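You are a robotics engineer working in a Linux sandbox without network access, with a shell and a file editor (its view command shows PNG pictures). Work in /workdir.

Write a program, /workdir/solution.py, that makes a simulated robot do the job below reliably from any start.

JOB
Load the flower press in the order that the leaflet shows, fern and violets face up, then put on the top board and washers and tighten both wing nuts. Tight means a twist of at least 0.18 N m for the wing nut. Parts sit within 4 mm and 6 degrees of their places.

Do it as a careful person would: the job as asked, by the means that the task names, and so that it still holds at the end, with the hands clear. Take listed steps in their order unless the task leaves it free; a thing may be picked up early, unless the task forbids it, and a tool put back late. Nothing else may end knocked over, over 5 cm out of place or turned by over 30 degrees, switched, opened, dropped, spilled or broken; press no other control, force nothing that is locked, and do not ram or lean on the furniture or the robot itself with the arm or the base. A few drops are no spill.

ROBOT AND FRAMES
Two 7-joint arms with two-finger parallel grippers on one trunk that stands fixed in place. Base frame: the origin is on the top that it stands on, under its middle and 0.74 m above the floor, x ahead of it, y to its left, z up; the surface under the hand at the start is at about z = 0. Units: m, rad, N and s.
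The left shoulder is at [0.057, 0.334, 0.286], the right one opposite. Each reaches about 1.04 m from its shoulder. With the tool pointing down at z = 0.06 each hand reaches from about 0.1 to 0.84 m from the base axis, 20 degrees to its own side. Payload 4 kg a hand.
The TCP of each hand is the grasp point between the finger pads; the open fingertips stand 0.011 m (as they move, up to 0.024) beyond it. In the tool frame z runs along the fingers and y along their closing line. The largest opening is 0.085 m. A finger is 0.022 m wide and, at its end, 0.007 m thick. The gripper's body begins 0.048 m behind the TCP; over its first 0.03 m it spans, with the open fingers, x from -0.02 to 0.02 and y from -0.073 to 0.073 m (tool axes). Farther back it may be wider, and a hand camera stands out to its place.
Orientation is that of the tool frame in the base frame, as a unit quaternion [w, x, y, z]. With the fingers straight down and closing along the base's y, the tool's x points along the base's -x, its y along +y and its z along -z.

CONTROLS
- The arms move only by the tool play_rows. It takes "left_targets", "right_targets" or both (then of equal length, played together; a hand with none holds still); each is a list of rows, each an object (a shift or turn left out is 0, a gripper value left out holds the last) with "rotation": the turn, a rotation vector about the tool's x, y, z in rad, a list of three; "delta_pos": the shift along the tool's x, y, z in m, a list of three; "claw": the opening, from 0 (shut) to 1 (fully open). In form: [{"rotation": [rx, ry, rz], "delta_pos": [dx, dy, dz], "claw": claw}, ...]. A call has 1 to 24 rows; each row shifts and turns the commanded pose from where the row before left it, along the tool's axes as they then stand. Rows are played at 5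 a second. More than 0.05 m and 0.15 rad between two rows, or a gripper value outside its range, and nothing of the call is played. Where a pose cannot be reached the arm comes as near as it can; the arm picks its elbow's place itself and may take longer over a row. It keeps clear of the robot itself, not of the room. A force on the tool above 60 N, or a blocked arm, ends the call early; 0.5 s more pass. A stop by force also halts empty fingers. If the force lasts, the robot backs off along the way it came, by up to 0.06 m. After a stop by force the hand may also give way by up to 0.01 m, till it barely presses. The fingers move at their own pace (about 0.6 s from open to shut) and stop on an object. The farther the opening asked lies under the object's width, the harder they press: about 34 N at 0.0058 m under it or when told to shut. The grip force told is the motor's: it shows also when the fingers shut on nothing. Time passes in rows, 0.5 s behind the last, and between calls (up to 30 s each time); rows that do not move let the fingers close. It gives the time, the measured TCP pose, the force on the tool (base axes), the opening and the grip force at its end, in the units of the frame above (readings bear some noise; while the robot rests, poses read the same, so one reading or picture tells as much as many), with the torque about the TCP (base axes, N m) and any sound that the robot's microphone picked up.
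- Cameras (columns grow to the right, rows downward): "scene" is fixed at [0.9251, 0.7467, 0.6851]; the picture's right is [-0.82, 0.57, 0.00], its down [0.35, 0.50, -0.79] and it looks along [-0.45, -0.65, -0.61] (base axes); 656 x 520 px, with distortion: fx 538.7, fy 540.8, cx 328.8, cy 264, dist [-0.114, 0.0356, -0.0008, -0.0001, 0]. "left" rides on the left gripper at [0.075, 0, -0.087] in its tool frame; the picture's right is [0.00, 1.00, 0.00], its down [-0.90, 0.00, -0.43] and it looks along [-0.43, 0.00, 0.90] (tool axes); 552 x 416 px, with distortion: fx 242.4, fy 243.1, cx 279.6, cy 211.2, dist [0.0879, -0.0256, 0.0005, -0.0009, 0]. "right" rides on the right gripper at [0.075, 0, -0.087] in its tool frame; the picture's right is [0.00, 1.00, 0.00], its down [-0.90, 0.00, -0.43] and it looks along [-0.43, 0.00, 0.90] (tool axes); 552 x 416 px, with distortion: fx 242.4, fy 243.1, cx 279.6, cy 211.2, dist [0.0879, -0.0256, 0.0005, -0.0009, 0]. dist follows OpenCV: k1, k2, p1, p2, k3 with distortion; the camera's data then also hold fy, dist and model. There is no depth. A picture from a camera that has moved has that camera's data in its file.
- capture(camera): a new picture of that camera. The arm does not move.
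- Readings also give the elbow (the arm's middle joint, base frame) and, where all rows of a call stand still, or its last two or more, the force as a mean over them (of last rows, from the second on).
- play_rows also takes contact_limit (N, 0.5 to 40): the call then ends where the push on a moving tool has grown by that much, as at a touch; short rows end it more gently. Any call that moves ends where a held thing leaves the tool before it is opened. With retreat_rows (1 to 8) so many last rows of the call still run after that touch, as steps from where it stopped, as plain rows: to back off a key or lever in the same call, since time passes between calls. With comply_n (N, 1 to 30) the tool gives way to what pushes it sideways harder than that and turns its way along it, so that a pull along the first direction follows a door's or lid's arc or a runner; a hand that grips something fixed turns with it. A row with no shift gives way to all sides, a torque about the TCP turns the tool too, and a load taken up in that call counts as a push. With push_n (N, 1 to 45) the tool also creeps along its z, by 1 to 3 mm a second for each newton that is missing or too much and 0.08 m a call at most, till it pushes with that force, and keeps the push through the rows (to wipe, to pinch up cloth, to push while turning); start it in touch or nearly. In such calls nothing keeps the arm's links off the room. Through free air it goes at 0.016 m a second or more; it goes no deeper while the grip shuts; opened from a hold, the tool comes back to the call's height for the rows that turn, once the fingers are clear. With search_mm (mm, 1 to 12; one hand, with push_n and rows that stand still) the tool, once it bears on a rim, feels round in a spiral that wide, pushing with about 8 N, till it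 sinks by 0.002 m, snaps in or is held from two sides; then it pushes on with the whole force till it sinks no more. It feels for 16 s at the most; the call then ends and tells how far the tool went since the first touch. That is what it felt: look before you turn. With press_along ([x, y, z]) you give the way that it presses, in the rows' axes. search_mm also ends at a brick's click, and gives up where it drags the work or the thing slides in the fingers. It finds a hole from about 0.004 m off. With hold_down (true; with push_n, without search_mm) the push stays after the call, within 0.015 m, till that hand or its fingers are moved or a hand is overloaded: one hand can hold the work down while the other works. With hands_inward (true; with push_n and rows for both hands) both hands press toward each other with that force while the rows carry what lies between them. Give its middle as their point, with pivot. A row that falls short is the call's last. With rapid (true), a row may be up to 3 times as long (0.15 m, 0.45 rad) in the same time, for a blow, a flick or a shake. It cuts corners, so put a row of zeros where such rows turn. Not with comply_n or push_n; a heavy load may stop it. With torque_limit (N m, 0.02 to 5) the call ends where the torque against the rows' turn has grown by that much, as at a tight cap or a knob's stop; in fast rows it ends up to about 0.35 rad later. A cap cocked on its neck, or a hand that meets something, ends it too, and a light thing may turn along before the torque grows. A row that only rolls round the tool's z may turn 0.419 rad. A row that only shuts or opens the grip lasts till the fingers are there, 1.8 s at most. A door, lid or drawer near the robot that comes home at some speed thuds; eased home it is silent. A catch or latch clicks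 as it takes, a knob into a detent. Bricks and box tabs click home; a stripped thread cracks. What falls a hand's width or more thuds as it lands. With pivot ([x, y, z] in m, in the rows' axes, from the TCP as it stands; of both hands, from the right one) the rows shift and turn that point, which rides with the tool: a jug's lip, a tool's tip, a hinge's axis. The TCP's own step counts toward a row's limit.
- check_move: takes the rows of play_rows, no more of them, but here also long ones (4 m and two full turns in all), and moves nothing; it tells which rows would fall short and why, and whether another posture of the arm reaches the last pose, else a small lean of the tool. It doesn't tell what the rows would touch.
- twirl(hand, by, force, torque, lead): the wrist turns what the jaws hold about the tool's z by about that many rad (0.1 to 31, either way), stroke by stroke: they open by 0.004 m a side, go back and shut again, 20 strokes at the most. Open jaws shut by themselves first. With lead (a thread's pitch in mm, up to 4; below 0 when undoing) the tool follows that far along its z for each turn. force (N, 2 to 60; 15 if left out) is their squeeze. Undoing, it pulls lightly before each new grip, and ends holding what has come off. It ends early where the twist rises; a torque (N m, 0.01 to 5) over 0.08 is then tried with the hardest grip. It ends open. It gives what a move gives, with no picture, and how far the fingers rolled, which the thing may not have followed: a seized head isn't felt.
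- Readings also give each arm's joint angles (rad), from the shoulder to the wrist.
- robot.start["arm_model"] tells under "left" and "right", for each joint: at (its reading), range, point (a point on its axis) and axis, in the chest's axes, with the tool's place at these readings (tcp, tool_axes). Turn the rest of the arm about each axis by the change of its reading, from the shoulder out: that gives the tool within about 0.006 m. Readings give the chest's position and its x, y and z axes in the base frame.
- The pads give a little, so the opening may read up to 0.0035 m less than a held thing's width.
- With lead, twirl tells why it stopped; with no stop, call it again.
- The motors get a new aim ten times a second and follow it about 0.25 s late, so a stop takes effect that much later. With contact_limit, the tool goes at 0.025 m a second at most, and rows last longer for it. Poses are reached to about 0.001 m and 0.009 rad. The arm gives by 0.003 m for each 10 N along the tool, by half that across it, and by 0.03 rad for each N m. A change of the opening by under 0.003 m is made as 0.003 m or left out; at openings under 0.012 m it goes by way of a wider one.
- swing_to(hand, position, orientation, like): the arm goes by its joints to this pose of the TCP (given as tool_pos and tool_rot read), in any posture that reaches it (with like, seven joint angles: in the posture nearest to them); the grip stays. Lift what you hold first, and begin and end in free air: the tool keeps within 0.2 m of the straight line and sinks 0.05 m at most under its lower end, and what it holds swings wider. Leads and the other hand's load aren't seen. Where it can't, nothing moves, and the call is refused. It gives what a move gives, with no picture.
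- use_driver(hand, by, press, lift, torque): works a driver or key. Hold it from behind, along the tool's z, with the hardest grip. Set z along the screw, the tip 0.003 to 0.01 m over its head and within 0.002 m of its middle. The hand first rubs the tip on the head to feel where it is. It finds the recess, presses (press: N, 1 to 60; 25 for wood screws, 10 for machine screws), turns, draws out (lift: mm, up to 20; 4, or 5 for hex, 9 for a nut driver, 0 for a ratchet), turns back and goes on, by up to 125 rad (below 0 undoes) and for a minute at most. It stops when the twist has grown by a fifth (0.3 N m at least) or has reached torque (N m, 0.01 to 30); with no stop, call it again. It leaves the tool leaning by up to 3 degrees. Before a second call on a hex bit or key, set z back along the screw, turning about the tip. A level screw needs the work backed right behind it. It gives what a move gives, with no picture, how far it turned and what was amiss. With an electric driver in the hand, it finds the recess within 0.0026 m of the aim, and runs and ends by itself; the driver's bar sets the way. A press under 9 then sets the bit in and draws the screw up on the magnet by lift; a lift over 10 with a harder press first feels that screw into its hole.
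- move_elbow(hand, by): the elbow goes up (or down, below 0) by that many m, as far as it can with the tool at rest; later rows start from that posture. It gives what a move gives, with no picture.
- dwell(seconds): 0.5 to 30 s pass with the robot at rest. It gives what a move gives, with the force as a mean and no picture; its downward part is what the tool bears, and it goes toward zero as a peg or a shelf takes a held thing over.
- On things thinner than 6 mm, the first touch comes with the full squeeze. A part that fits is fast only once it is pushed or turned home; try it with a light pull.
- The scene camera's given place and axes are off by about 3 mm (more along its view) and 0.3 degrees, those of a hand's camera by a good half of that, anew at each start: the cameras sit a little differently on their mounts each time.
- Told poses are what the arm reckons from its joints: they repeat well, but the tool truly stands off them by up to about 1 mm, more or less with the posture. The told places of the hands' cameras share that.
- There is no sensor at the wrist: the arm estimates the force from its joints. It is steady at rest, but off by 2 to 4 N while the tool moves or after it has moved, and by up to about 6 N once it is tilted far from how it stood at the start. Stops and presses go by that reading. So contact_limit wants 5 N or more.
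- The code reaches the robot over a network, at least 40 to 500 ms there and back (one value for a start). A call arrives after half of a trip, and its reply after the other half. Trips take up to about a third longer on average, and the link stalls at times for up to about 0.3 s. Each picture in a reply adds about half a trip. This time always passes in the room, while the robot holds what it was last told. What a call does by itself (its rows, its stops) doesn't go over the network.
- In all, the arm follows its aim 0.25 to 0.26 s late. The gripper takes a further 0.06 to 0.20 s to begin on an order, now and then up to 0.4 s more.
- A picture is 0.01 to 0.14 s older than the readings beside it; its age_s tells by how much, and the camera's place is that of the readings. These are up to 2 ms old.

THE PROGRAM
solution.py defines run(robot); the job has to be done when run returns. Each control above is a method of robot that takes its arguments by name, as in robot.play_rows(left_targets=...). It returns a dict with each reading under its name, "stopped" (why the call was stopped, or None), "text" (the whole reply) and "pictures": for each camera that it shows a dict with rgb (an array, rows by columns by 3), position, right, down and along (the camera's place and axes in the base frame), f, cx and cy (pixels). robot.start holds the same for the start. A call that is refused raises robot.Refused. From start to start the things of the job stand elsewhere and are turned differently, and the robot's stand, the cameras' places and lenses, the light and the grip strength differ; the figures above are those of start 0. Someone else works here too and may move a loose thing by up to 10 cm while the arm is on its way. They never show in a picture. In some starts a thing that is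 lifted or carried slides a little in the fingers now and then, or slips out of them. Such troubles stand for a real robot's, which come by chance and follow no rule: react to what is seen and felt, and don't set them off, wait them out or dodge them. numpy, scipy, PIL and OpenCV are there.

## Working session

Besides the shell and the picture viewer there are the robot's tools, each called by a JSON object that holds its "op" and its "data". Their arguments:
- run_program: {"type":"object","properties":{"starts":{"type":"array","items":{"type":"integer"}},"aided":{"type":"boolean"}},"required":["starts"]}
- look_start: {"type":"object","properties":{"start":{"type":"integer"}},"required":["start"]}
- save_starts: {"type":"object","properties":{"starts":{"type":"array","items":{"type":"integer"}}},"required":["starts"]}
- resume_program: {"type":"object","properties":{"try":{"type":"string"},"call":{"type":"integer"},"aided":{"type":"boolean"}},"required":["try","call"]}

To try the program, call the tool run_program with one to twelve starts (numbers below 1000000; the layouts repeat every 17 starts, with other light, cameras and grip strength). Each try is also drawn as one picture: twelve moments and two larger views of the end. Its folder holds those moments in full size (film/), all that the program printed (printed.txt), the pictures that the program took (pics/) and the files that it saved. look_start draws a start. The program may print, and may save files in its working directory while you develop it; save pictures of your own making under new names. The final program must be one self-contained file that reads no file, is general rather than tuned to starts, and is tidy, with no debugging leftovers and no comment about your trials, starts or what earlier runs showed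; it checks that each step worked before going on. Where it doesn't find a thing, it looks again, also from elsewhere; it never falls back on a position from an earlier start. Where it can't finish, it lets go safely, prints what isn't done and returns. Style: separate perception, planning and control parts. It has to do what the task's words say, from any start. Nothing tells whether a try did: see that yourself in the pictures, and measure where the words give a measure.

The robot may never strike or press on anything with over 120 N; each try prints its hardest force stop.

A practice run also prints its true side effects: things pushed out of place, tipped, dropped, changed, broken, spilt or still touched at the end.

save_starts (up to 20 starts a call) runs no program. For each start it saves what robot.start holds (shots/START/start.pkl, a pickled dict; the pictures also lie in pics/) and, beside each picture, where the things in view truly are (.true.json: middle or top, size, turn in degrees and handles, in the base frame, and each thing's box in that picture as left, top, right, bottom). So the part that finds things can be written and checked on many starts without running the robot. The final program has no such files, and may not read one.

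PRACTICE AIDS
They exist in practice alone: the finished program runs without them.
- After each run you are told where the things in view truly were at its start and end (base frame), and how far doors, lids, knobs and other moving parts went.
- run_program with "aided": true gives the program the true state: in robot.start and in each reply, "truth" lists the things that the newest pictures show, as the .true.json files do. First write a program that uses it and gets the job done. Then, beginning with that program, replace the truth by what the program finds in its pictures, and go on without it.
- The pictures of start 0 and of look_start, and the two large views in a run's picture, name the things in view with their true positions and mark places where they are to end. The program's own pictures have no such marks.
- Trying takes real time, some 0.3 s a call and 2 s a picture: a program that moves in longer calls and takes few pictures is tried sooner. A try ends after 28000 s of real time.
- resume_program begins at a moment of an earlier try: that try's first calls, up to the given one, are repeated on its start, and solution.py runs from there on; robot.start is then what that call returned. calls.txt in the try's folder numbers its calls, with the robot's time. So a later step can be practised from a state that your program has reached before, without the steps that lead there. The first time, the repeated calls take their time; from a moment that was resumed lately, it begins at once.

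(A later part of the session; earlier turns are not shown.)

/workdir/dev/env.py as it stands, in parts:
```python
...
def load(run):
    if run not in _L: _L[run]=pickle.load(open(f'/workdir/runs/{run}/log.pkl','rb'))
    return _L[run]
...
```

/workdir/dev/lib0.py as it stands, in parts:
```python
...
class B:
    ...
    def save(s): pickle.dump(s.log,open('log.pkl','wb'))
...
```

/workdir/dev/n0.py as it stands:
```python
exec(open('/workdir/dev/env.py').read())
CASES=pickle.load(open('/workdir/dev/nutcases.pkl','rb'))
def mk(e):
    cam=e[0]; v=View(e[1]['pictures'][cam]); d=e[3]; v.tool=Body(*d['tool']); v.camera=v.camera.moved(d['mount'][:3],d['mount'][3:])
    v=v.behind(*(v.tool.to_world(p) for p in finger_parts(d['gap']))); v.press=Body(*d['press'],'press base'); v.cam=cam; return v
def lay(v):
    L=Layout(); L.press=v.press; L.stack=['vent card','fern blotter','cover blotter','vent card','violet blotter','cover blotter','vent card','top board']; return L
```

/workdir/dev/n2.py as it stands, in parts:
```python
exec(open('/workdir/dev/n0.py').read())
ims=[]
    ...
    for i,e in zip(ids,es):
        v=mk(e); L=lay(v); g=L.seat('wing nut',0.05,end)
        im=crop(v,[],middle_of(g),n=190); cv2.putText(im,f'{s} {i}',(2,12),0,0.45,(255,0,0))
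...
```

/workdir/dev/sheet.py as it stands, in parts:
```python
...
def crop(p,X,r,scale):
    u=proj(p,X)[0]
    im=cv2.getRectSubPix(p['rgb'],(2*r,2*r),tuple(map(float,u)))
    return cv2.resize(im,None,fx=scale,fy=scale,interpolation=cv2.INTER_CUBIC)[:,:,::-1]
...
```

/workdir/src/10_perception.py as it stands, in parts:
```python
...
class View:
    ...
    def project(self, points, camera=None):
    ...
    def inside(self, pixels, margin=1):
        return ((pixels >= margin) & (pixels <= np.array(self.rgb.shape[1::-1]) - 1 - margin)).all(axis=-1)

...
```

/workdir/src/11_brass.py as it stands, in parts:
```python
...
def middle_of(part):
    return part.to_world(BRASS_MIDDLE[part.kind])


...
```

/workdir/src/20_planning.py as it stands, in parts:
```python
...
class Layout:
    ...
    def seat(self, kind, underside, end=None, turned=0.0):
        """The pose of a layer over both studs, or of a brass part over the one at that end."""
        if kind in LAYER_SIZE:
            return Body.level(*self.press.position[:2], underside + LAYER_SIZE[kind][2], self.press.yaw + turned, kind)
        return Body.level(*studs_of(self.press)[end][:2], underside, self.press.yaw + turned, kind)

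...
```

View /workdir/dev/a.png

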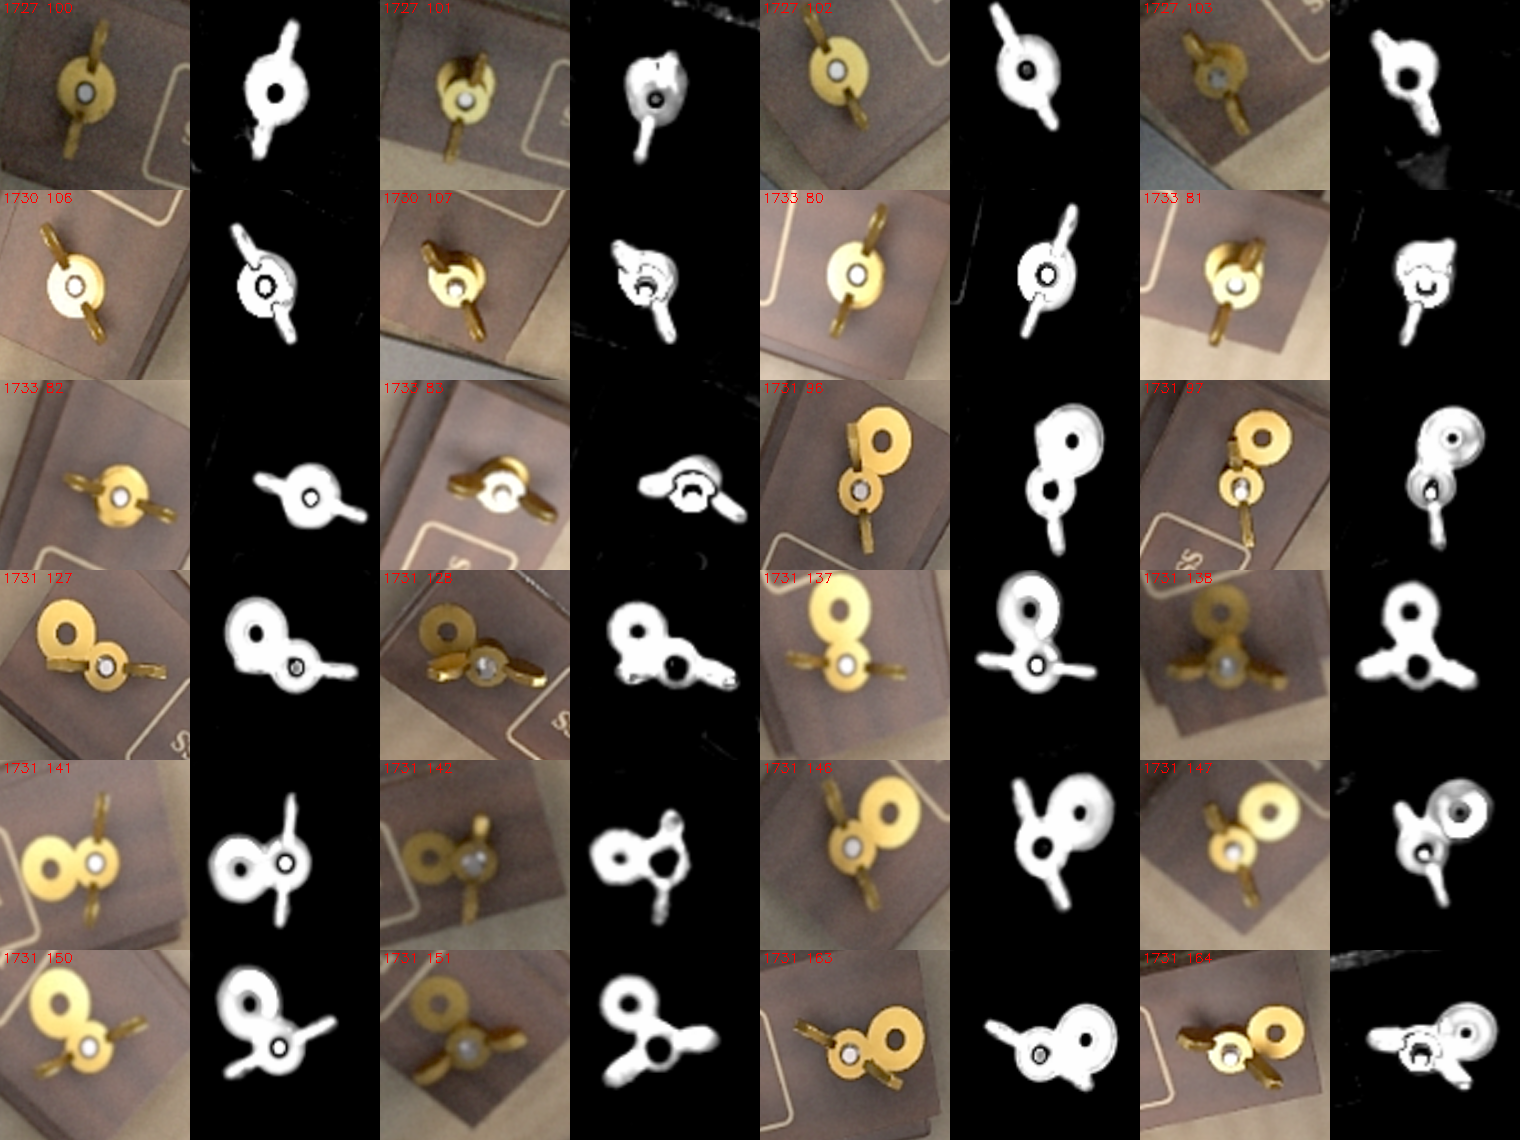

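View /workdir/runs/048_start1731/film.png

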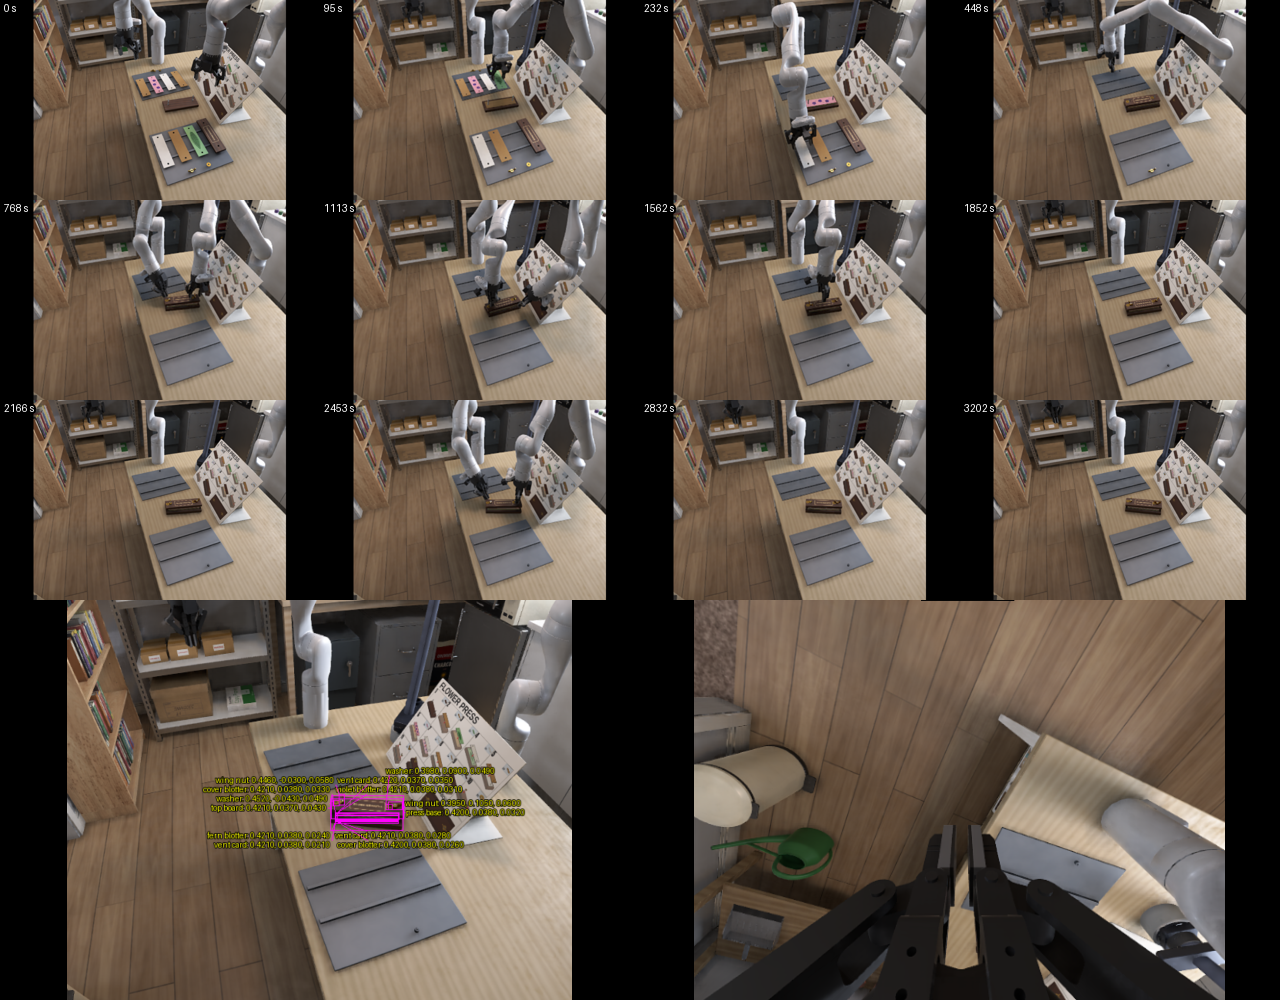

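```bash
cd /workdir; sed -n '205,300p' runs/048_start1731/trace.txt | cut -c1-220 | grep -v "settle\|travel " | head -80; cat > dev/n3.py <<'E'
exec(open('/workdir/dev/n0.py').read())
run='048_start1731'
ims=[]
for i in range(58,97):
    try: v=mk(load(run)[i])
    except Exception as ex: continue
    L=lay(v)
    for end in (0,1):
        g=L.seat('wing nut',0.045,end)
        if not v.inside(v.project(middle_of(g))) or np.linalg.norm(v.eye-g.position)>0.25: continue
        im=crop(v,[],middle_of(g),n=160); cv2.putText(im,f'{i} e{end}',(2,12),0,0.45,(255,0,0)); ims.append(im)
while len(ims)%10: ims.append(0*ims[0])
save(np.vstack([np.hstack(ims[i:i+10]) for i in range(0,len(ims),10)]))
E
python3 dev/n3.py
```

```text
 350.2 w  467 lower left [357.4  64.9  73. ][131.7   0.    0.1] -> 0.0096 err [ 0.3 -0.2  9.6][-0.   0.1  0.2] F[1.8, 1.3, 1.2]
 351.6 w  476 lower left [357.4  64.9  73. ][131.7   0.    0.1] -> 0.0064 err [0.3 0.3 6.4][-0.   0.2  0.2] F[1.4, -0.1, -0.1]
 351.6 w  476 watch_held left -> (V51,0.0002) <washer [-0.7  0.  19.4] y180.0 t179.0 r0 s0.80> p0.0
 351.6 w  476 has_gone_on left 0.0064 -> False 
 351.6 w  476 note_miss left -> None <washer [ 1.7  0.  16. ] y180.0 t179.0 r0 s0.80>
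 353.3 w  481 watch_held left -> (V52,0.0006) <washer [ 1.2 -0.2 15.7] y180.0 t178.7 r0 s0.81> p0.0
 358.1 w  507 lower left [356.1  66.3  69.3][131.7   0.    0.1] -> 0.0091 err [ 0.4 -0.4  9.1][-0.1 -0.  -0. ] F[0.5, -1.0, 0.6]
 359.3 w  515 lower left [356.1  66.3  69.3][131.7   0.    0.1] -> 0.0089 err [ 0.4 -0.4  8.9][-0.1 -0.  -0. ] F[0.7, -1.5, 0.4]
 359.3 w  516 watch_held left -> (V53,0.0002) <washer [ 1.4 -0.1 15.8] y-180.0 t178.5 r0 s0.84> p0.0
 359.3 w  516 has_gone_on left 0.0089 -> False 
 359.3 w  516 note_miss left -> None <washer [ 2.2 -0.1 14.7] y-180.0 t178.5 r0 s0.84>
 361.0 w  524 watch_held left -> (V54,0.0004) <washer [ 1.9 -0.1 14.4] y180.0 t178.1 r0 s0.82> p0.0
 366.5 w  543 lower left [356.6  65.8  68. ][131.7   0.    0.1] -> 0.0098 err [-0.3 -0.2  9.8][0.3 0.  0.1] F[-0.5, 0.2, -0.2]
 367.7 w  549 lower left [356.6  65.8  68. ][131.7   0.    0.1] -> 0.0097 err [-0.1 -0.2  9.7][-0.2  0.   0.1] F[-0.6, 0.0, -0.4]
 367.7 w  610     play_rows stopped in row 2 (left hand): it sank and bears again, or is held from two sides; the commanded pose is now the measured one 
 377.0 w  610 feel_round left -> None [361.9  64.8  72.3][131.6   0.   -0. ] F[1.3, -0.3, -0.1]
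 377.0 w  611 watch_held left -> (V55,0.0024) <washer [-0.1 -0.3 13. ] y180.0 t178.1 r0 s0.77> p0.0
 377.0 w  611 has_gone_on left 0.0044 -> True 
 378.9 w  618 let_go left -> None [0.  0.1 0. ][0. 0. 0.] gap 0.0307
 379.9 w  620 seen_on_stud (V56) washer 1 -> <washer [362.4  62.6  48.3] y131.7 t0.0 r0 s0.79> 
 379.9 w  620 put_on_stud False washer -> None ======
 379.9 w  620 @call 315 put_on_stud washer
 383.1 w  623 begin  -> Opt(left [ 172.1 -179.2   97. ][90.  0.  0.] c0) 
 383.1 w  624 brass_spots V57 0.0120 -> (<wing nut [ 198.7 -286.2    3.5] y0.0 t0.0 r0 s0.89>,<wing nut [  73.6 -286.3    3.5] y0.0 t0.0 r0 s0.97>,<washer [ 173.5 -249.6   11.2] y0.0 t0.0 r0 s0.97>) 
 385.2 w  627 measure_brass left <washer [ 172.1 -249.2   11.2] y0.0 t0.0 r0 s0.97> [ 172.1 -249.2   92. ][90.  0.  0.] -> <washer [ 173.6 -248.7   14.2] y-0.0 t0.0 r0 s0.90> 
 389.7 w  632 lower left [ 173.6 -248.7   33.8][90.  0. -0.] -> -0.0010 err [ 0.   0.5 -1. ][-0.3 -0.2  0.1] F[0.1, -1.0, 0.9]
 392.6 w  637 shut left 0.0180 0.0000 -> None gap 0.0177 F 20.7 [ 173.2 -248.6   33.8][89.7  0.  -0.3]
 392.6 w  637 hold left <washer [ 173.6 -248.7   14.2] y-0.0 t0.0 r0 s0.90> 0.0000 -> None <washer [ 0.1  0.  19.6] y180.0 t179.7 r-0 s0.90>
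 392.6 w  637 close_on left Grasp([ 173.6 -248.7   33.8][90.  0. -0.] feel=False c0) <washer [ 173.6 -248.7   14.2] y-0.0 t0.0 r0 s0.90> -> None gap 0.0177 F 20.7 J [ 1.3  1.  -0.2  1.3  0.2  0.9  0.1]
 393.9 w  640 lift  -> None <washer [ 0.1  0.  19.6] y180.0 t179.7 r-0 s0.90>
 397.0 w  645 begin  -> Opt(left [413.    2.7 115. ][131.7   0.    0. ] c10) 
 397.0 w  647 watch_held left -> (V59,0.0002) <washer [ 0.3  0.1 19.6] y180.0 t180.0 r-0 s0.95> p-0.0
 397.0 w  647 measure_press V59 -> True <press base [405.3  13.2  20. ] y131.3 t0.0 r0 s0.46>
 399.0 w  651 watch_held left -> (V60,0.0002) <washer [ 0.1  0.1 19.5] y180.0 t179.5 r-0 s0.94> p-0.0
 399.0 w  651 pinpoint_stud V60 0 False -> <stud [450.6 -37.5  64. ] y131.3 t0.0 r0 s0.87> <press base [405.3  13.2  20. ] y131.3 t0.0 r0 s0.46>
 399.9 w  654 watch_held left -> (V61,0.0005) <washer [ 0.5  0.3 19.8] y-180.0 t178.8 r-0 s0.94> p-0.0
 403.3 w  663 lower left [452.8 -40.2  73.7][131.3   0.   -0.3] -> 0.0083 err [-0.2 -0.   8.3][-0.2 -0.   0.3] F[0.3, -0.2, 0.4]
 404.6 w  669 lower left [452.8 -40.2  73.7][131.3   0.   -0.3] -> 0.0072 err [-0.3 -0.5  7.2][ 0.3  0.1 -0.2] F[0.0, 0.5, 2.4]
 404.6 w  670 watch_held left -> (V62,0.0008) <washer [-0.1  0.1 19.4] y180.0 t178.3 r-0 s0.88> p-0.0
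 404.6 w  670 has_gone_on left 0.0072 -> False 
 404.6 w  670 note_miss left -> None <washer [ 1.2  0.1 17.5] y180.0 t178.3 r-0 s0.88>
 406.2 w  674 watch_held left -> (V63,0.0003) <washer [ 1.1  0.4 17.5] y180.0 t178.3 r-0 s0.87> p-0.0
 408.7 w  682 lower left [452.5 -39.8  71.3][131.3   0.   -0.3] -> 0.0098 err [-0.4 -0.1  9.8][-0.2  0.1 -0.1] F[2.7, 0.0, 2.3]
 409.9 w  688 lower left [452.5 -39.8  71.3][131.3   0.   -0.3] -> 0.0096 err [-0.4 -0.1  9.6][-0.2  0.1 -0.1] F[2.7, -1.0, 1.2]
 409.9 w  689 watch_held left -> (V64,0.0005) <washer [ 1.2 -0.1 17.6] y180.0 t178.3 r-0 s0.87> p-0.0
 409.9 w  689 has_gone_on left 0.0096 -> False 
 409.9 w  689 note_miss left -> None <washer [ 1.4 -0.1 17.3] y180.0 t178.3 r-0 s0.87>
 411.6 w  694 watch_held left -> (V65,0.0002) <washer [ 1.3  0.  17.2] y180.0 t178.1 r-0 s0.89> p-0.0
 414.2 w  702 lower left [453.  -40.8  71.1][131.3   0.   -0.3] -> 0.0095 err [-0.1 -0.1  9.5][ 0.3 -0.3  0.4] F[0.0, 0.6, 0.8]
 415.5 w  708 lower left [453.  -40.8  71.1][131.3   0.   -0.3] -> 0.0086 err [ 0.4 -0.7  8.6][ 0.3  0.1 -0.1] F[0.0, 0.3, 0.1]
 415.5 w  795     play_rows stopped in row 2 (left hand): it sank and bears again, or is held from two sides; the commanded pose is now the measured one 
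 424.6 w  795 feel_round left -> None [456.2 -43.4  72.7][131.3   0.   -0.4] F[-0.3, 1.4, 1.8]
 424.6 w  798 watch_held left -> (V66,0.0010) <washer [ 0.5 -0.3 16.7] y180.0 t178.0 r-0 s0.76> p-0.0
 424.6 w  798 has_gone_on left 0.0017 -> True 
 426.7 w  811 let_go left -> None [0.1 0.  0. ][0. 0. 0.] gap 0.0307
 428.4 w  814 seen_on_stud (V67) washer 0 -> <washer [456.4 -44.1  49.2] y131.3 t0.0 r0 s0.83> 
 428.4 w  814 put_on_stud False washer -> None ======
 428.4 w  814 @call 358 put_on_stud wing nut
 432.1 w  818 begin  -> Opt(left [ 235. -230.   97.][60.  0.  0.] c0) 
 432.1 w  820 brass_spots V68 0.0120 -> (<wing nut [ 200.7 -290.5    3.5] y0.0 t0.0 r0 s1.00>) 
 433.7 w  823 measure_brass left <wing nut [ 200.  -290.6    3.5] y0.0 t0.0 r0 s1.00> [ 200.  -290.6   92. ][60.  0.  0.] -> <wing nut [ 192.1 -293.8   13. ] y111.7 t88.0 r13 s0.91> 
 436.6 w  827 begin  -> Opt(left [ 177.2 -231.8  107.4][-248.8   -4.3    0. ] c8) 
 436.6 w  828 brass_spots V70 0.0133 -> (<wing nut [ 201.3 -291.2    4.8] y0.0 t0.0 r0 s1.00>) 
 437.9 w  831 measure_brass left <wing nut [ 192.1 -293.8   13. ] y111.7 t88.0 r13 s0.91> [ 202.3 -296.5   97.2][-248.8   -4.3    0. ] -> <wing nut [ 192.5 -293.6   13.1] y111.7 t90.4 r16 s0.92> 
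 445.9 w  840 lower left [ 200.8 -291.6   32.2][-248.2   -3.9    0. ] -> -0.0006 err [-0.3  0.8 -0.6][0.4 0.2 0.1] F[1.5, -0.5, 0.6]
 449.1 w  846 shut left 0.0170 0.0000 -> None gap 0.017 F 18.1 [ 200.7 -292.1   32.2][112.2  -3.7   0.1]
 449.1 w  846 hold left <wing nut [ 192.5 -293.6   13.1] y111.7 t90.4 r16 s0.92> 0.0085 -> None <wing nut [-0.5  8.5 19.3] y-180.0 t90.0 r-12 s0.92>
 449.1 w  846 close_on left Grasp([ 200.8 -291.6   32.2][-248.2   -3.9    0. ] feel=False c17) <wing nut [ 192.5 -293.6   13.1] y111.7 t90.4 r16 s0.92> -> None gap 0.017 F 18.1 J [ 1.3  1.1 -0.1  0.9  0.1  1.2 -0.2]
 450.2 w  848 lift  -> None <wing nut [-0.5  8.5 19.3] y-180.0 t90.0 r-12 s0.92>
 456.0 w  861 begin  -> Opt(left [403.6  27.5 109.7][-8.6  8.7 44.8] c16) 
 459.9 w  872 begin  -> Opt(right [400.  -50.2 158.8][ 90.  -45.8   0. ] c0) 
 459.9 w  873 watch_held left -> (V72,0.0003) <wing nut [-0.4  8.8 19.3] y180.0 t90.0 r-12 s0.90> p65.0
 467.3 w  890 shut right 0.0360 -> None gap 0.036 F 20.1 [398.8   0.3 108.2][-269.6  -45.8   -0.1]
 467.3 w  890 take_over right [399.8   0.2 108.4][ 89.9 -45.8  -0.3] 0.0360 -> None 
 467.3 w  890 hold right <wing nut [399.7  20.5  88.6] y0.2 t45.8 r-0 s0.90> 0.0145 -> None <wing nut [-0.1 -0.  28.2] y-89.7 t179.5 r-0 s0.90>
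 469.8 w  893 let_go left 0.0080 -> None [-0.  -0.4  0.9][-0.1  0.2 -0.1] gap 0.0257
 470.9 w  895 hand_over left -> right 
 470.9 w  898     move_elbow None 
 486.0 w  918 begin  -> Opt(right [397.3  22.2 115. ][-48.4  -0.    0. ] c0) 
 486.0 w  919 watch_held right -> (V73,0.0009) <wing nut [ 0.7  0.  28.7] y-89.7 t179.7 r-0 s0.96> p-0.0
```

View /workdir/dev/a.png

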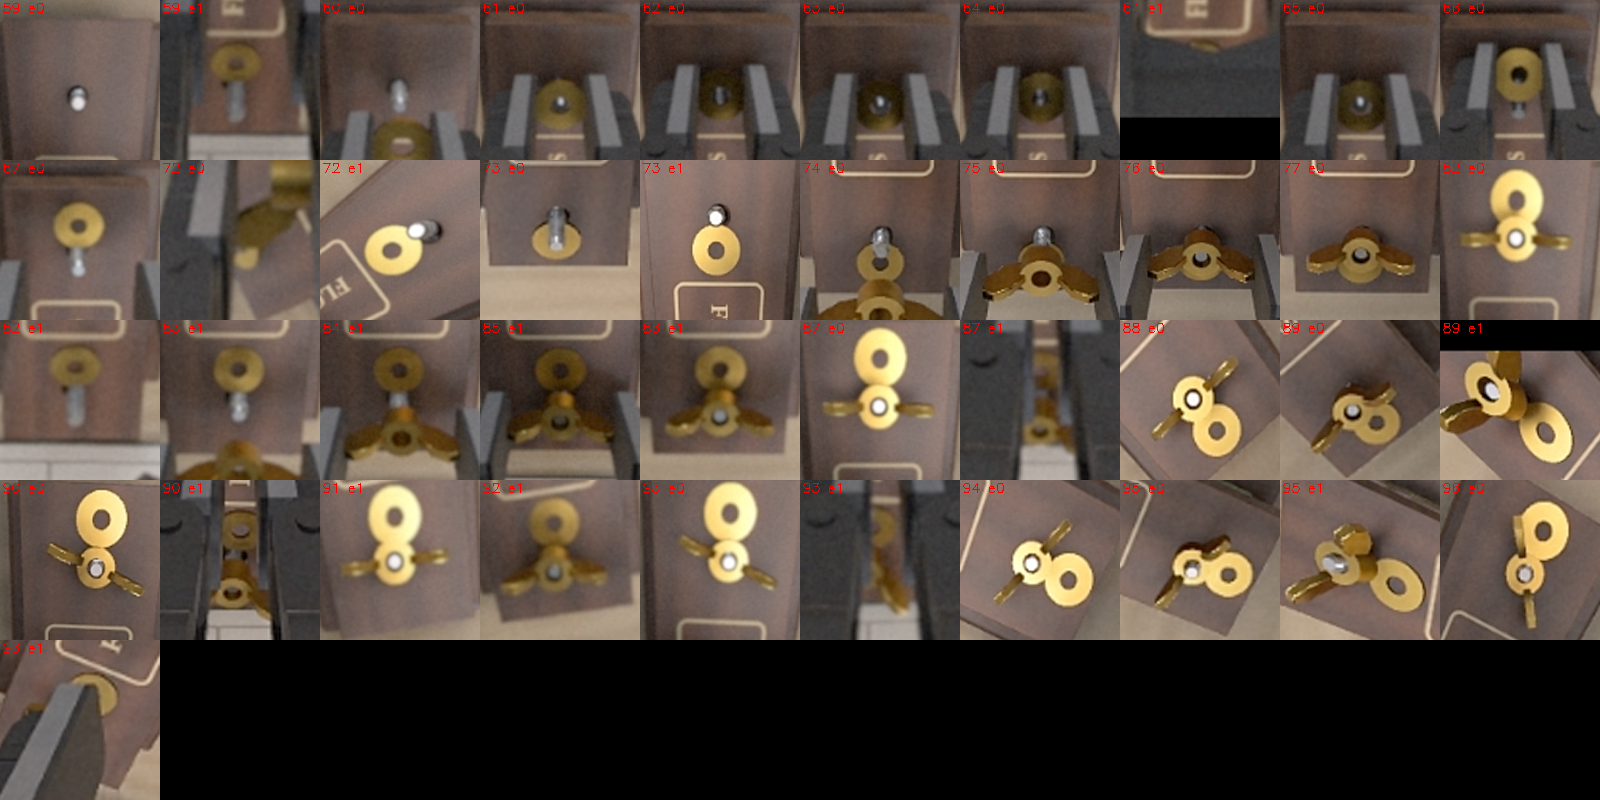

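```bash
cd /workdir; grep -n "measure_press\|pinpoint\|calibrate" runs/048_start1731/trace.txt | head -28 | cut -c1-200; grep -n "def measure_press" -A48 src/40_scout.py; grep -n "def pinpoint_stud" -A28 src/40_scout.py; grep -n "def press_lookout" -A10 src/2*.py; grep -n "def feel_round" -A10 src/30_control.py; grep -n "def note_if_seated" -A22 src/20_planning.py
```

```text
6:  29.2 w   26 calibrate left -> None [-2.   1.3 -0.4 -0.7 -1.3 -0.6]
9:  46.2 w   39 calibrate right -> None [ 0.9  0.3 -3.1  0.8  0.4 -0. ]
21:  61.2 w   56 measure_press V6 -> True <press base [402.1  11.9  20. ] y131.6 t0.0 r0 s1.00>
27:  73.0 w   73 measure_press V8 -> True <press base [402.1  11.8  20. ] y131.6 t0.0 r0 s0.88>
41:  95.2 w   97 measure_press V11 -> True <press base [404.7  12.4  20. ] y131.6 t0.0 r0 s0.88>
47: 108.5 w  116 measure_press V13 -> True <press base [404.6  12.1  20. ] y131.6 t0.0 r0 s0.97>
65: 130.7 w  139 measure_press V15 -> True <press base [404.6  12.   20. ] y131.6 t0.0 r0 s0.70>
79: 157.7 w  173 measure_press V20 -> True <press base [401.6  11.8  20. ] y131.6 t0.0 r0 s1.00>
85: 169.2 w  189 measure_press V22 -> True <press base [401.5  12.4  20. ] y131.6 t0.0 r0 s1.00>
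98: 185.4 w  209 measure_press V24 -> True <press base [401.9  12.2  20. ] y131.6 t0.0 r0 s1.00>
104: 196.1 w  229 measure_press V26 -> True <press base [402.2  11.7  20. ] y131.6 t0.0 r0 s1.00>
117: 209.2 w  249 measure_press V29 -> True <press base [402.   11.8  20. ] y131.6 t0.0 r0 s1.00>
123: 223.1 w  273 measure_press V31 -> True <press base [402.   11.3  20. ] y131.6 t0.0 r0 s0.85>
136: 241.1 w  297 measure_press V33 -> True <press base [401.8  11.8  20. ] y131.6 t0.0 r0 s0.97>
142: 254.8 w  322 measure_press V35 -> True <press base [401.9  11.8  20. ] y131.6 t0.0 r0 s0.72>
155: 276.5 w  352 measure_press V37 -> True <press base [404.8  12.3  20. ] y131.6 t0.0 r0 s0.92>
161: 287.6 w  374 measure_press V39 -> True <press base [404.5  12.1  20. ] y131.7 t0.0 r0 s1.00>
175: 306.7 w  398 measure_press V41 -> True <press base [404.6  12.3  20. ] y131.7 t0.0 r0 s0.92>
181: 317.9 w  418 measure_press V43 -> True <press base [405.   11.4  20. ] y131.7 t0.0 r0 s0.92>
200: 342.5 w  451 measure_press V48 -> True <press base [404.6  11.2  20. ] y131.7 t0.0 r0 s0.83>
202: 343.9 w  454 pinpoint_stud V49 1 False -> <stud [357.1  65.4  64. ] y131.7 t0.0 r0 s0.91> <press base [405.   11.7  20. ] y131.7 t0.0 r0 s0.83>
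240: 397.0 w  647 measure_press V59 -> True <press base [405.3  13.2  20. ] y131.3 t0.0 r0 s0.46>
242: 399.0 w  651 pinpoint_stud V60 0 False -> <stud [450.6 -37.5  64. ] y131.3 t0.0 r0 s0.87> <press base [405.3  13.2  20. ] y131.3 t0.0 r0 s0.46>
293: 486.0 w  920 measure_press V73 -> True <press base [398.7  18.1  20. ] y131.4 t0.0 r0 s0.92>
295: 488.0 w  923 pinpoint_stud V74 0 True -> <washer [452.1 -42.4  48.2] y131.4 t0.0 r0 s0.69> <press base [398.7  18.1  20. ] y131.4 t0.0 r0 s0.92>
319: 522.5 w  982 measure_press V82 -> True <press base [401.4  17.5  20. ] y131.4 t0.0 r0 s1.00>
321: 524.4 w  986 pinpoint_stud V83 1 True -> <washer [360.9  64.8  48.2] y131.4 t0.0 r0 s0.84> <press base [401.4  17.5  20. ] y131.4 t0.0 r0 s1.00>
334: 534.0 w 1017 measure_press V87 -> True <press base [401.7  17.8  20. ] y131.5 t0.0 r0 s1.00>
117:    def measure_press(self, view):
118-        """Updates the press's place from a view from above. Returns whether the view was good for that."""
119-        layout, before = self.layout, self.layout.press
120-        closed = "top board" in layout.stack
121-
122-        def fitted(guess):
123-            layout.press = Body.level(*guess.position, same_way_round(guess.yaw, before.yaw), before.kind)
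124-            covered = ([layout.space_of("wing nut", end) for end in (0, 1)] if closed
125-                       else [corners_of(layout.top_of_press)] * bool(layout.stack))
126-            guess = Body(layout.press.position, layout.press.axes, "closed press" if closed else before.kind)
127-            press = fit_box([view.behind(*covered)], guess, LYING + [0, 0, 0.0005, 0, 0, 0], 0.006)
128-            return Body.level(*press.position[:2], BASE_SIZE[2], press.yaw, before.kind, press.score)
129-
130-        press = fitted(before)
131-        if press.score > 0.45 and apart(press, before) < 0.002:
132-            layout.press = press
133-            return True
134-        nearby = find_boxes(view, layout.leaflet, before.kind, layout.stack_top if closed else BASE_SIZE[2], 2,
135-                            map(material_of, layout.stack))
136-        guesses = [guess.moved([shift, 0, 0], np.zeros(3)) for guess in (press, *nearby) if apart(guess, before) < 0.14
137-                   for shift in sorted(np.linspace(-0.024, 0.024, 9), key=abs)]
138-        press = fitted(max(map(fitted, guesses), key=lambda fit: fit.score))
139-        layout.press = press if press.score > 0.6 else before
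140-        return press.score > 0.6 and apart(press, before) < 0.01
141-
142-    def view_press(self):
143-        press = self.layout.press
144-        return begin(ranked([Option(arm, [press_lookout(press, press.yaw + turned)], gap=0.07)
145-                             for arm in self.arms for turned in (0, np.pi)])).arm.look()
146-
147-    def locate_press(self):
148-        """Measures the press with an empty hand's camera. Returns the last view."""
149-        for _ in range(4):
150-            before, view = self.layout.press, self.view_press()
151-            if self.measure_press(view):
152-                return view
153-            if self.layout.press is before:
154-                self.search_press()
155-        raise Trouble("the press is not to be seen from close by")
156-
157-    def note_stacked(self, view, kind):
158-        """Adds a layer of this kind to the stack if the view shows it lying flat on top. Returns whether it does."""
159-        layout, press = self.layout, self.layout.press
160-        layout.stack.append(kind)
161-        check = has_its_colour if kind == "top board" else lies_at
162-        if self.measure_press(view) and check(view, layout.top_of_press):
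163-            return True
164-        layout.stack.pop()
165-        layout.press = press
168:    def pinpoint_stud(self, view, end, has_washer):
169-        """Corrects the closed press's place by a close view of one stud, or of the washer on it."""
170-        layout = self.layout
171-        guess = stud = layout.seat("stud", STUD_TOP, end)
172-        if has_washer:
173-            guess = layout.seat("washer", layout.stack_top, end)
174-            patch = Patch(view.behind(corners_of(stud)), middle_of(guess))
175-        else:
176-            patch = Patch(view, middle_of(stud), steel_evidence)
177-        found = refine_brass([patch], guess, np.array([0.001, 0.001, 0, 0, 0, 0]))
178-        if found.score > 0.4 and apart(found, guess) < 0.0025:
179-            layout.press.position = layout.press.position + found.position - guess.position
180-        return found
181-
182-    def search_layer(self, kind, near):
183-        """Yields places where a layer of this kind may lie, other than the known ones."""
184-        layout = self.layout
185-        tried = [layer for layer in layout.layers if layer.kind == kind]
186-        for view in self.overviews(near):
187-            found = [box for top in (0.01, 0.045) for box in find_boxes(view, layout.leaflet, kind, top, 5)]
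188-            for layer in sorted(found, key=lambda layer: -layer.score):
189-                offsets = [np.cross(other.position - view.eye, unit(layer.position - view.eye)) for other in tried]
190-                if (layer.score > 0.45 and layout.overhang(layer.position) < STRAYING
191-                        and all(np.linalg.norm(offset) > 0.02 for offset in offsets)):
192-                    tried.append(layer)
193-                    yield layer
194-
195-    def examine_layer(self, guess):
196-        """Measures a layer that may lie anyhow, from two places. Its tilt is better told by what it rests on."""
src/21_grasps.py:334:def press_lookout(press, yaw, pitch=0.0, back=0.012):
src/21_grasps.py-335-    """A pose along the press from which the hand sees both its sides and the end under its camera."""
src/21_grasps.py-336-    return np.array([*(press.position - (back + 0.06 * abs(pitch)) * heading(yaw))[:2], TRAVEL_HEIGHT, yaw, pitch, 0])
src/21_grasps.py-337-
src/21_grasps.py-338-
src/21_grasps.py-339-def cross_lookouts(press):
src/21_grasps.py-340-    """Poses across the press, from which the hand sees both its ends past a held layer."""
src/21_grasps.py-341-    return [np.array([*(press.position + back * heading(yaw))[:2], 0.15, yaw, 0, 0])
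src/21_grasps.py-342-            for back in (CAMERA_OFFSET[0], 0.045) for yaw in (press.yaw + np.pi / 2, press.yaw - np.pi / 2)]
src/21_grasps.py-343-
src/21_grasps.py-344-
170:    def feel_round(self):
171-        """Presses down lightly and searches in a spiral till what the hand holds sinks in."""
172-        self.play([{}, {}], push_n=4, search_mm=5, press_along=(-UP @ self.frame.axes).tolist())
173-        self.command = self.pose
174-
175-    def can_follow(self, waypoints):
176-        """Asks the robot whether the arm would get along this way."""
177-        coarseness = max(1.0, path_rows([self.command, *waypoints]) / 18)
178-        poses = path_poses([self.command, *waypoints], ROW_SHIFT * coarseness, ROW_TURN * coarseness)
179-        return len(poses) == 1 or "every row is in reach" in self.robot.check_move(
180-            **{f"{self.name}_targets": rows_along(poses)})["text"]
160:    def note_if_seated(self, thing):
161-        """Notes a thing that has been found in its place on the press. Returns whether it is there."""
162-        if thing.kind in LAYER_SIZE:
163-            offsets = thing.seen_from(self.seat(thing.kind, self.stack_top))
164-            seated = np.abs(offsets.position).max() < 0.005 and abs(offsets.axes[0, 0]) > np.cos(0.06)
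165-            self.stack += [thing.kind] * int(seated)
166-            return seated
167-        ends = [end for end in (0, 1) if thing.tilt < 0.3 and apart(thing, self.seat(thing.kind, 0.0, end)) < 0.005]
168-        self.fitted += [(thing.kind, end) for end in ends]
169-        return bool(ends)
170-
171-    def space_of(self, kind, end):
172-        """The corners of the space that a washer or a wing nut takes up on a stud, however it is turned."""
173-        foot = ring(WASHER_RADIUS + 0.001, self.stack_top - STUD_TOP + WASHER_THICKNESS / 2)
174-        wings = [ring(NUT_SPAN / 2 + 0.001, height - FREE_RUN) for height in (NUT_HEIGHT, 0.005)]
175-        return studs_of(self.press)[end] + np.vstack([foot, *wings * (kind == "wing nut")])
176-
177-    def fitted_spaces(self):
178-        return [self.space_of(kind, end) for kind, end in self.fitted]
179-
180-    def overhang(self, point):
181-        """How far a point lies outside the part of the table that the racks, the press and the arms' feet mark out."""
182-        corners = np.vstack([*map(corners_of, (*self.racks, self.press)), *map(shoulder, SIDES.values())])
```

```bash
cd /workdir; grep -n "def fit_box" -B2 -A48 src/10_perception.py; grep -n "def find_edges" -A50 src/10_perception.py; cat dev/p2.py; for r in 044 046 048; do grep -h "pinpoint_stud" runs/${r}_start*/trace.txt | wc -l; grep -c "feel_round" runs/${r}_start*/trace.txt | grep -v ":0"; done
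```

```text
366-
367-
368:def fit_box(views, guess, spread=LYING, reach=0.012):
369-    """Fits a box to its outline in these views. The score is the part of the outline that was found."""
370-    body, edges = guess, []
371-    for stage in (1.0, 0.6, 0.3, 0.1):
372-        edges = [found for found in (find_edges(view, body, reach * stage) for view in views) if found]
373-        if not edges:
374-            return Body(guess.position, guess.axes, guess.kind, 0.0)
375-        weights = np.concatenate([found.weights for found in edges])
376-        change = best_change(lambda c: (np.concatenate([found.misses(guess.moved(c[:3], c[3:])) for found in edges]),
377-                                        weights), spread, 0.4 + 2.5 * stage)
378-        body = guess.moved(change[:3], change[3:])
379-    hits = np.concatenate([(np.abs(found.misses(body)) < 1.2) * found.weights for found in edges])
380-    on_end = np.concatenate([found.on_end for found in edges])
381-    body.score = min(hits[part].sum() / max(part.sum(), least) for part, least in ((on_end, 8), (~on_end, 14)))
382-    return body
383-
384-
385-def find_racks(view, leaflet):
386-    racks = find_boxes(view, leaflet, "rack", RACK_SIZE[2], 2, (*LAYER_SIZE, "wood", "dark"))
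387-    return [fit_box([view], rack) for rack in racks if rack.score > 0.68]
388-
389-
390-def lies_at(view, expected):
391-    """Whether the view shows this box within a few millimetres of where it is expected."""
392-    box = fit_box([view], expected, np.array([0.004, 0.004, 0.003, 0.015, 0.06, 0.04]), 0.006)
393-    error = np.abs(corners_of(box) - corners_of(expected)).max(axis=0)
394-    return bool(box.score > 0.5 and has_its_colour(view, box) and (error < [0.004, 0.004, 0.007]).all())
395-
396-
397-def has_its_colour(view, body):
398-    size = BOX_SIZE[body.kind]
399-    rim = [(u * size[0], side * (size[1] / 2 - 0.005), 0) for u in np.linspace(-0.46, 0.46, 15) for side in (1, -1)]
400-    materials = (body.kind, "rack") if body.kind == "cover blotter" else (material_of(body.kind),)
401-    return view.share_at(body.to_world(rim), *materials) > 0.5
402-
403-
404-def recognise_box(views, leaflet, guess, spread=LYING, under=()):
405-    """The box that was last known to be at guess, also if it has been moved a little; else None."""
406-    def attempts():
407-        yield guess
408-        nearby = find_boxes(views[0], leaflet, guess.kind, guess.position[2], 3, under)
409-        yield from (box for box in nearby if np.linalg.norm(box.position - guess.position) < 0.14)
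410-
411-    for attempt in attempts():
412-        box = fit_box(views, attempt, spread)
413-        if box.score > 0.55 and has_its_colour(views[0], box):
414-            return box
415-    return None
416-
319:def find_edges(view, body, reach):
320-    """Searches across the expected outline, within reach, for the edge of the box's own colour."""
321-    points, outward = box_outline(body.kind, body.to_local(view.eye))
322-    seen = view.sees(body.to_world(points), 3)
323-    points, outward = points[seen], outward[seen]
324-    if len(points) < 8:
325-        return None
326-    pixels = view.project(body.to_world(points))
327-    along = unit(view.project(body.to_world(points + 0.001 * np.cross(UP, outward))) - pixels)
328-    normals = along[:, ::-1] * [1, -1]
329-    outside = view.project(body.to_world(points + 0.001 * outward)) - pixels
330-    normals *= np.sign((outside * normals).sum(axis=1))[:, None]
331-
332-    span = max(2.0, reach / view.pixel_size(body.position))
333-    offsets = np.arange(-span - 4, span + 4, 0.5)
334-    lines = pixels[:, None] + offsets[:, None] * normals[:, None]
335-    colours = np.mean([pixel_values(view.rgb, lines + aside * along[:, None]) for aside in (-1.5, -0.5, 0.5, 1.5)], 0)
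336-    inner = body.to_world(np.maximum(points, [-1, -1, 0]) - 0.005 * outward)
337-    inner = inner[view.sees(inner)] if view.sees(inner).sum() > 4 else inner
338-    own = np.median(tone_of(pixel_values(view.rgb, view.project(inner))), axis=0)
339-    difference = tone_of(colours) - own
340-    alike = np.exp(-0.5 * ((difference / [0.09, 0.11, 0.45]) ** 2).sum(axis=-1))
341-    if BOX_SIZE[body.kind] is BASE_SIZE:
342-        alike[difference[..., 2] < -0.15] = 1.0     # its shaded sides
343-    slope = np.linalg.norm(ndimage.gaussian_filter1d(colours, 1.2, axis=1, order=1), axis=-1)
344-    merit = (slope * np.roll(alike, 5, axis=1) * (1 - 0.7 * np.roll(alike, -5, axis=1))
345-             * (slope >= ndimage.maximum_filter1d(slope, 3, axis=1)) * np.exp(-0.5 * (offsets / span) ** 2))
346-    rows, best = np.arange(len(points)), merit[:, 5:-5].argmax(axis=1) + 5
347-    before, peak, after = (slope[rows, best + shift] for shift in (-1, 0, 1))
348-    found = offsets[best] + np.clip(0.25 * (after - before) / np.maximum(2 * peak - before - after, 1e-6), -0.5, 0.5)
349-    found += BLOOM * np.sign((colours[rows, best + 4] - colours[rows, best - 4]).sum(axis=1))
350-    return Edges(view, points, outward[:, 0] != 0, pixels + found[:, None] * normals, normals,
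351-                 np.minimum(1.0, merit[rows, best] / 1.2))
352-
353-
354-def best_change(misses, spread, tolerance):
355-    """The change of the freedoms that best cancels misses(change), heeding their spread and not strays."""
356-    free = spread > 0
357-
358-    def change(scaled):
359-        return np.eye(len(spread))[free].T @ scaled * spread
360-
361-    def residuals(scaled):
362-        errors, weights = misses(change(scaled))
363-        return np.concatenate([weights * np.sign(errors) * np.sqrt(np.log1p((errors / tolerance) ** 2)), scaled])
364-
365-    return change(least_squares(residuals, np.zeros(free.sum()), method="lm", diff_step=None, xtol=1e-4).x)
366-
367-
368-def fit_box(views, guess, spread=LYING, reach=0.012):
369-    """Fits a box to its outline in these views. The score is the part of the outline that was found."""
exec(open('/workdir/dev/env.py').read())
import re,collections
rng=np.random.default_rng(0); res=collections.Counter(); t0=time.time(); n=0
for run in sorted(glob.glob('/workdir/runs/046_*'))[int(sys.argv[1])::2]:
    name=run.split('/')[-1]; _L.clear()
    rows=[m for m in re.findall(r'measure_press V(\d+) -> True <press base \[(.*?)\] y(\S+)',open(run+'/trace.txt').read())]
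    k=0
    for i,pos,yaw in rows:
        if 'top board' not in load(name)[int(i)][3]['stack']: continue
        k+=1
        if k%2: continue
        v=lv(name,int(i)); p=Body.level(*np.array(pos.split(),float)/1000,np.radians(float(yaw)),'press base')
        if v.held: v=v.behind(corners_of(v.held.carried_by(v.tool)))
        for mag in (0,0.005,0.018,0.05):
            a=rng.uniform(0,7); g=p.moved([mag*np.cos(a),mag*np.sin(a),0],[0,0,rng.normal(0,2*mag)])
            L=Layout(press=g,stack=v.info['stack']); ok=Scout(None,[],L).measure_press(v); n+=1
            r='none' if L.press is g else 'right' if apart(L.press,p)<0.002 else 'WRONG'; res[mag,r,ok]+=1
            if r!='right': print(name,i,mag,r,ok,F(L.press),F(p))
print(sorted(res.items()),(time.time()-t0)/n)
47
runs/044_start1706/trace.txt:1
runs/044_start1708/trace.txt:1
runs/044_start1710/trace.txt:1
47
runs/046_start1722/trace.txt:1
50
runs/048_start1726/trace.txt:3
runs/048_start1727/trace.txt:1
runs/048_start1731/trace.txt:2
```

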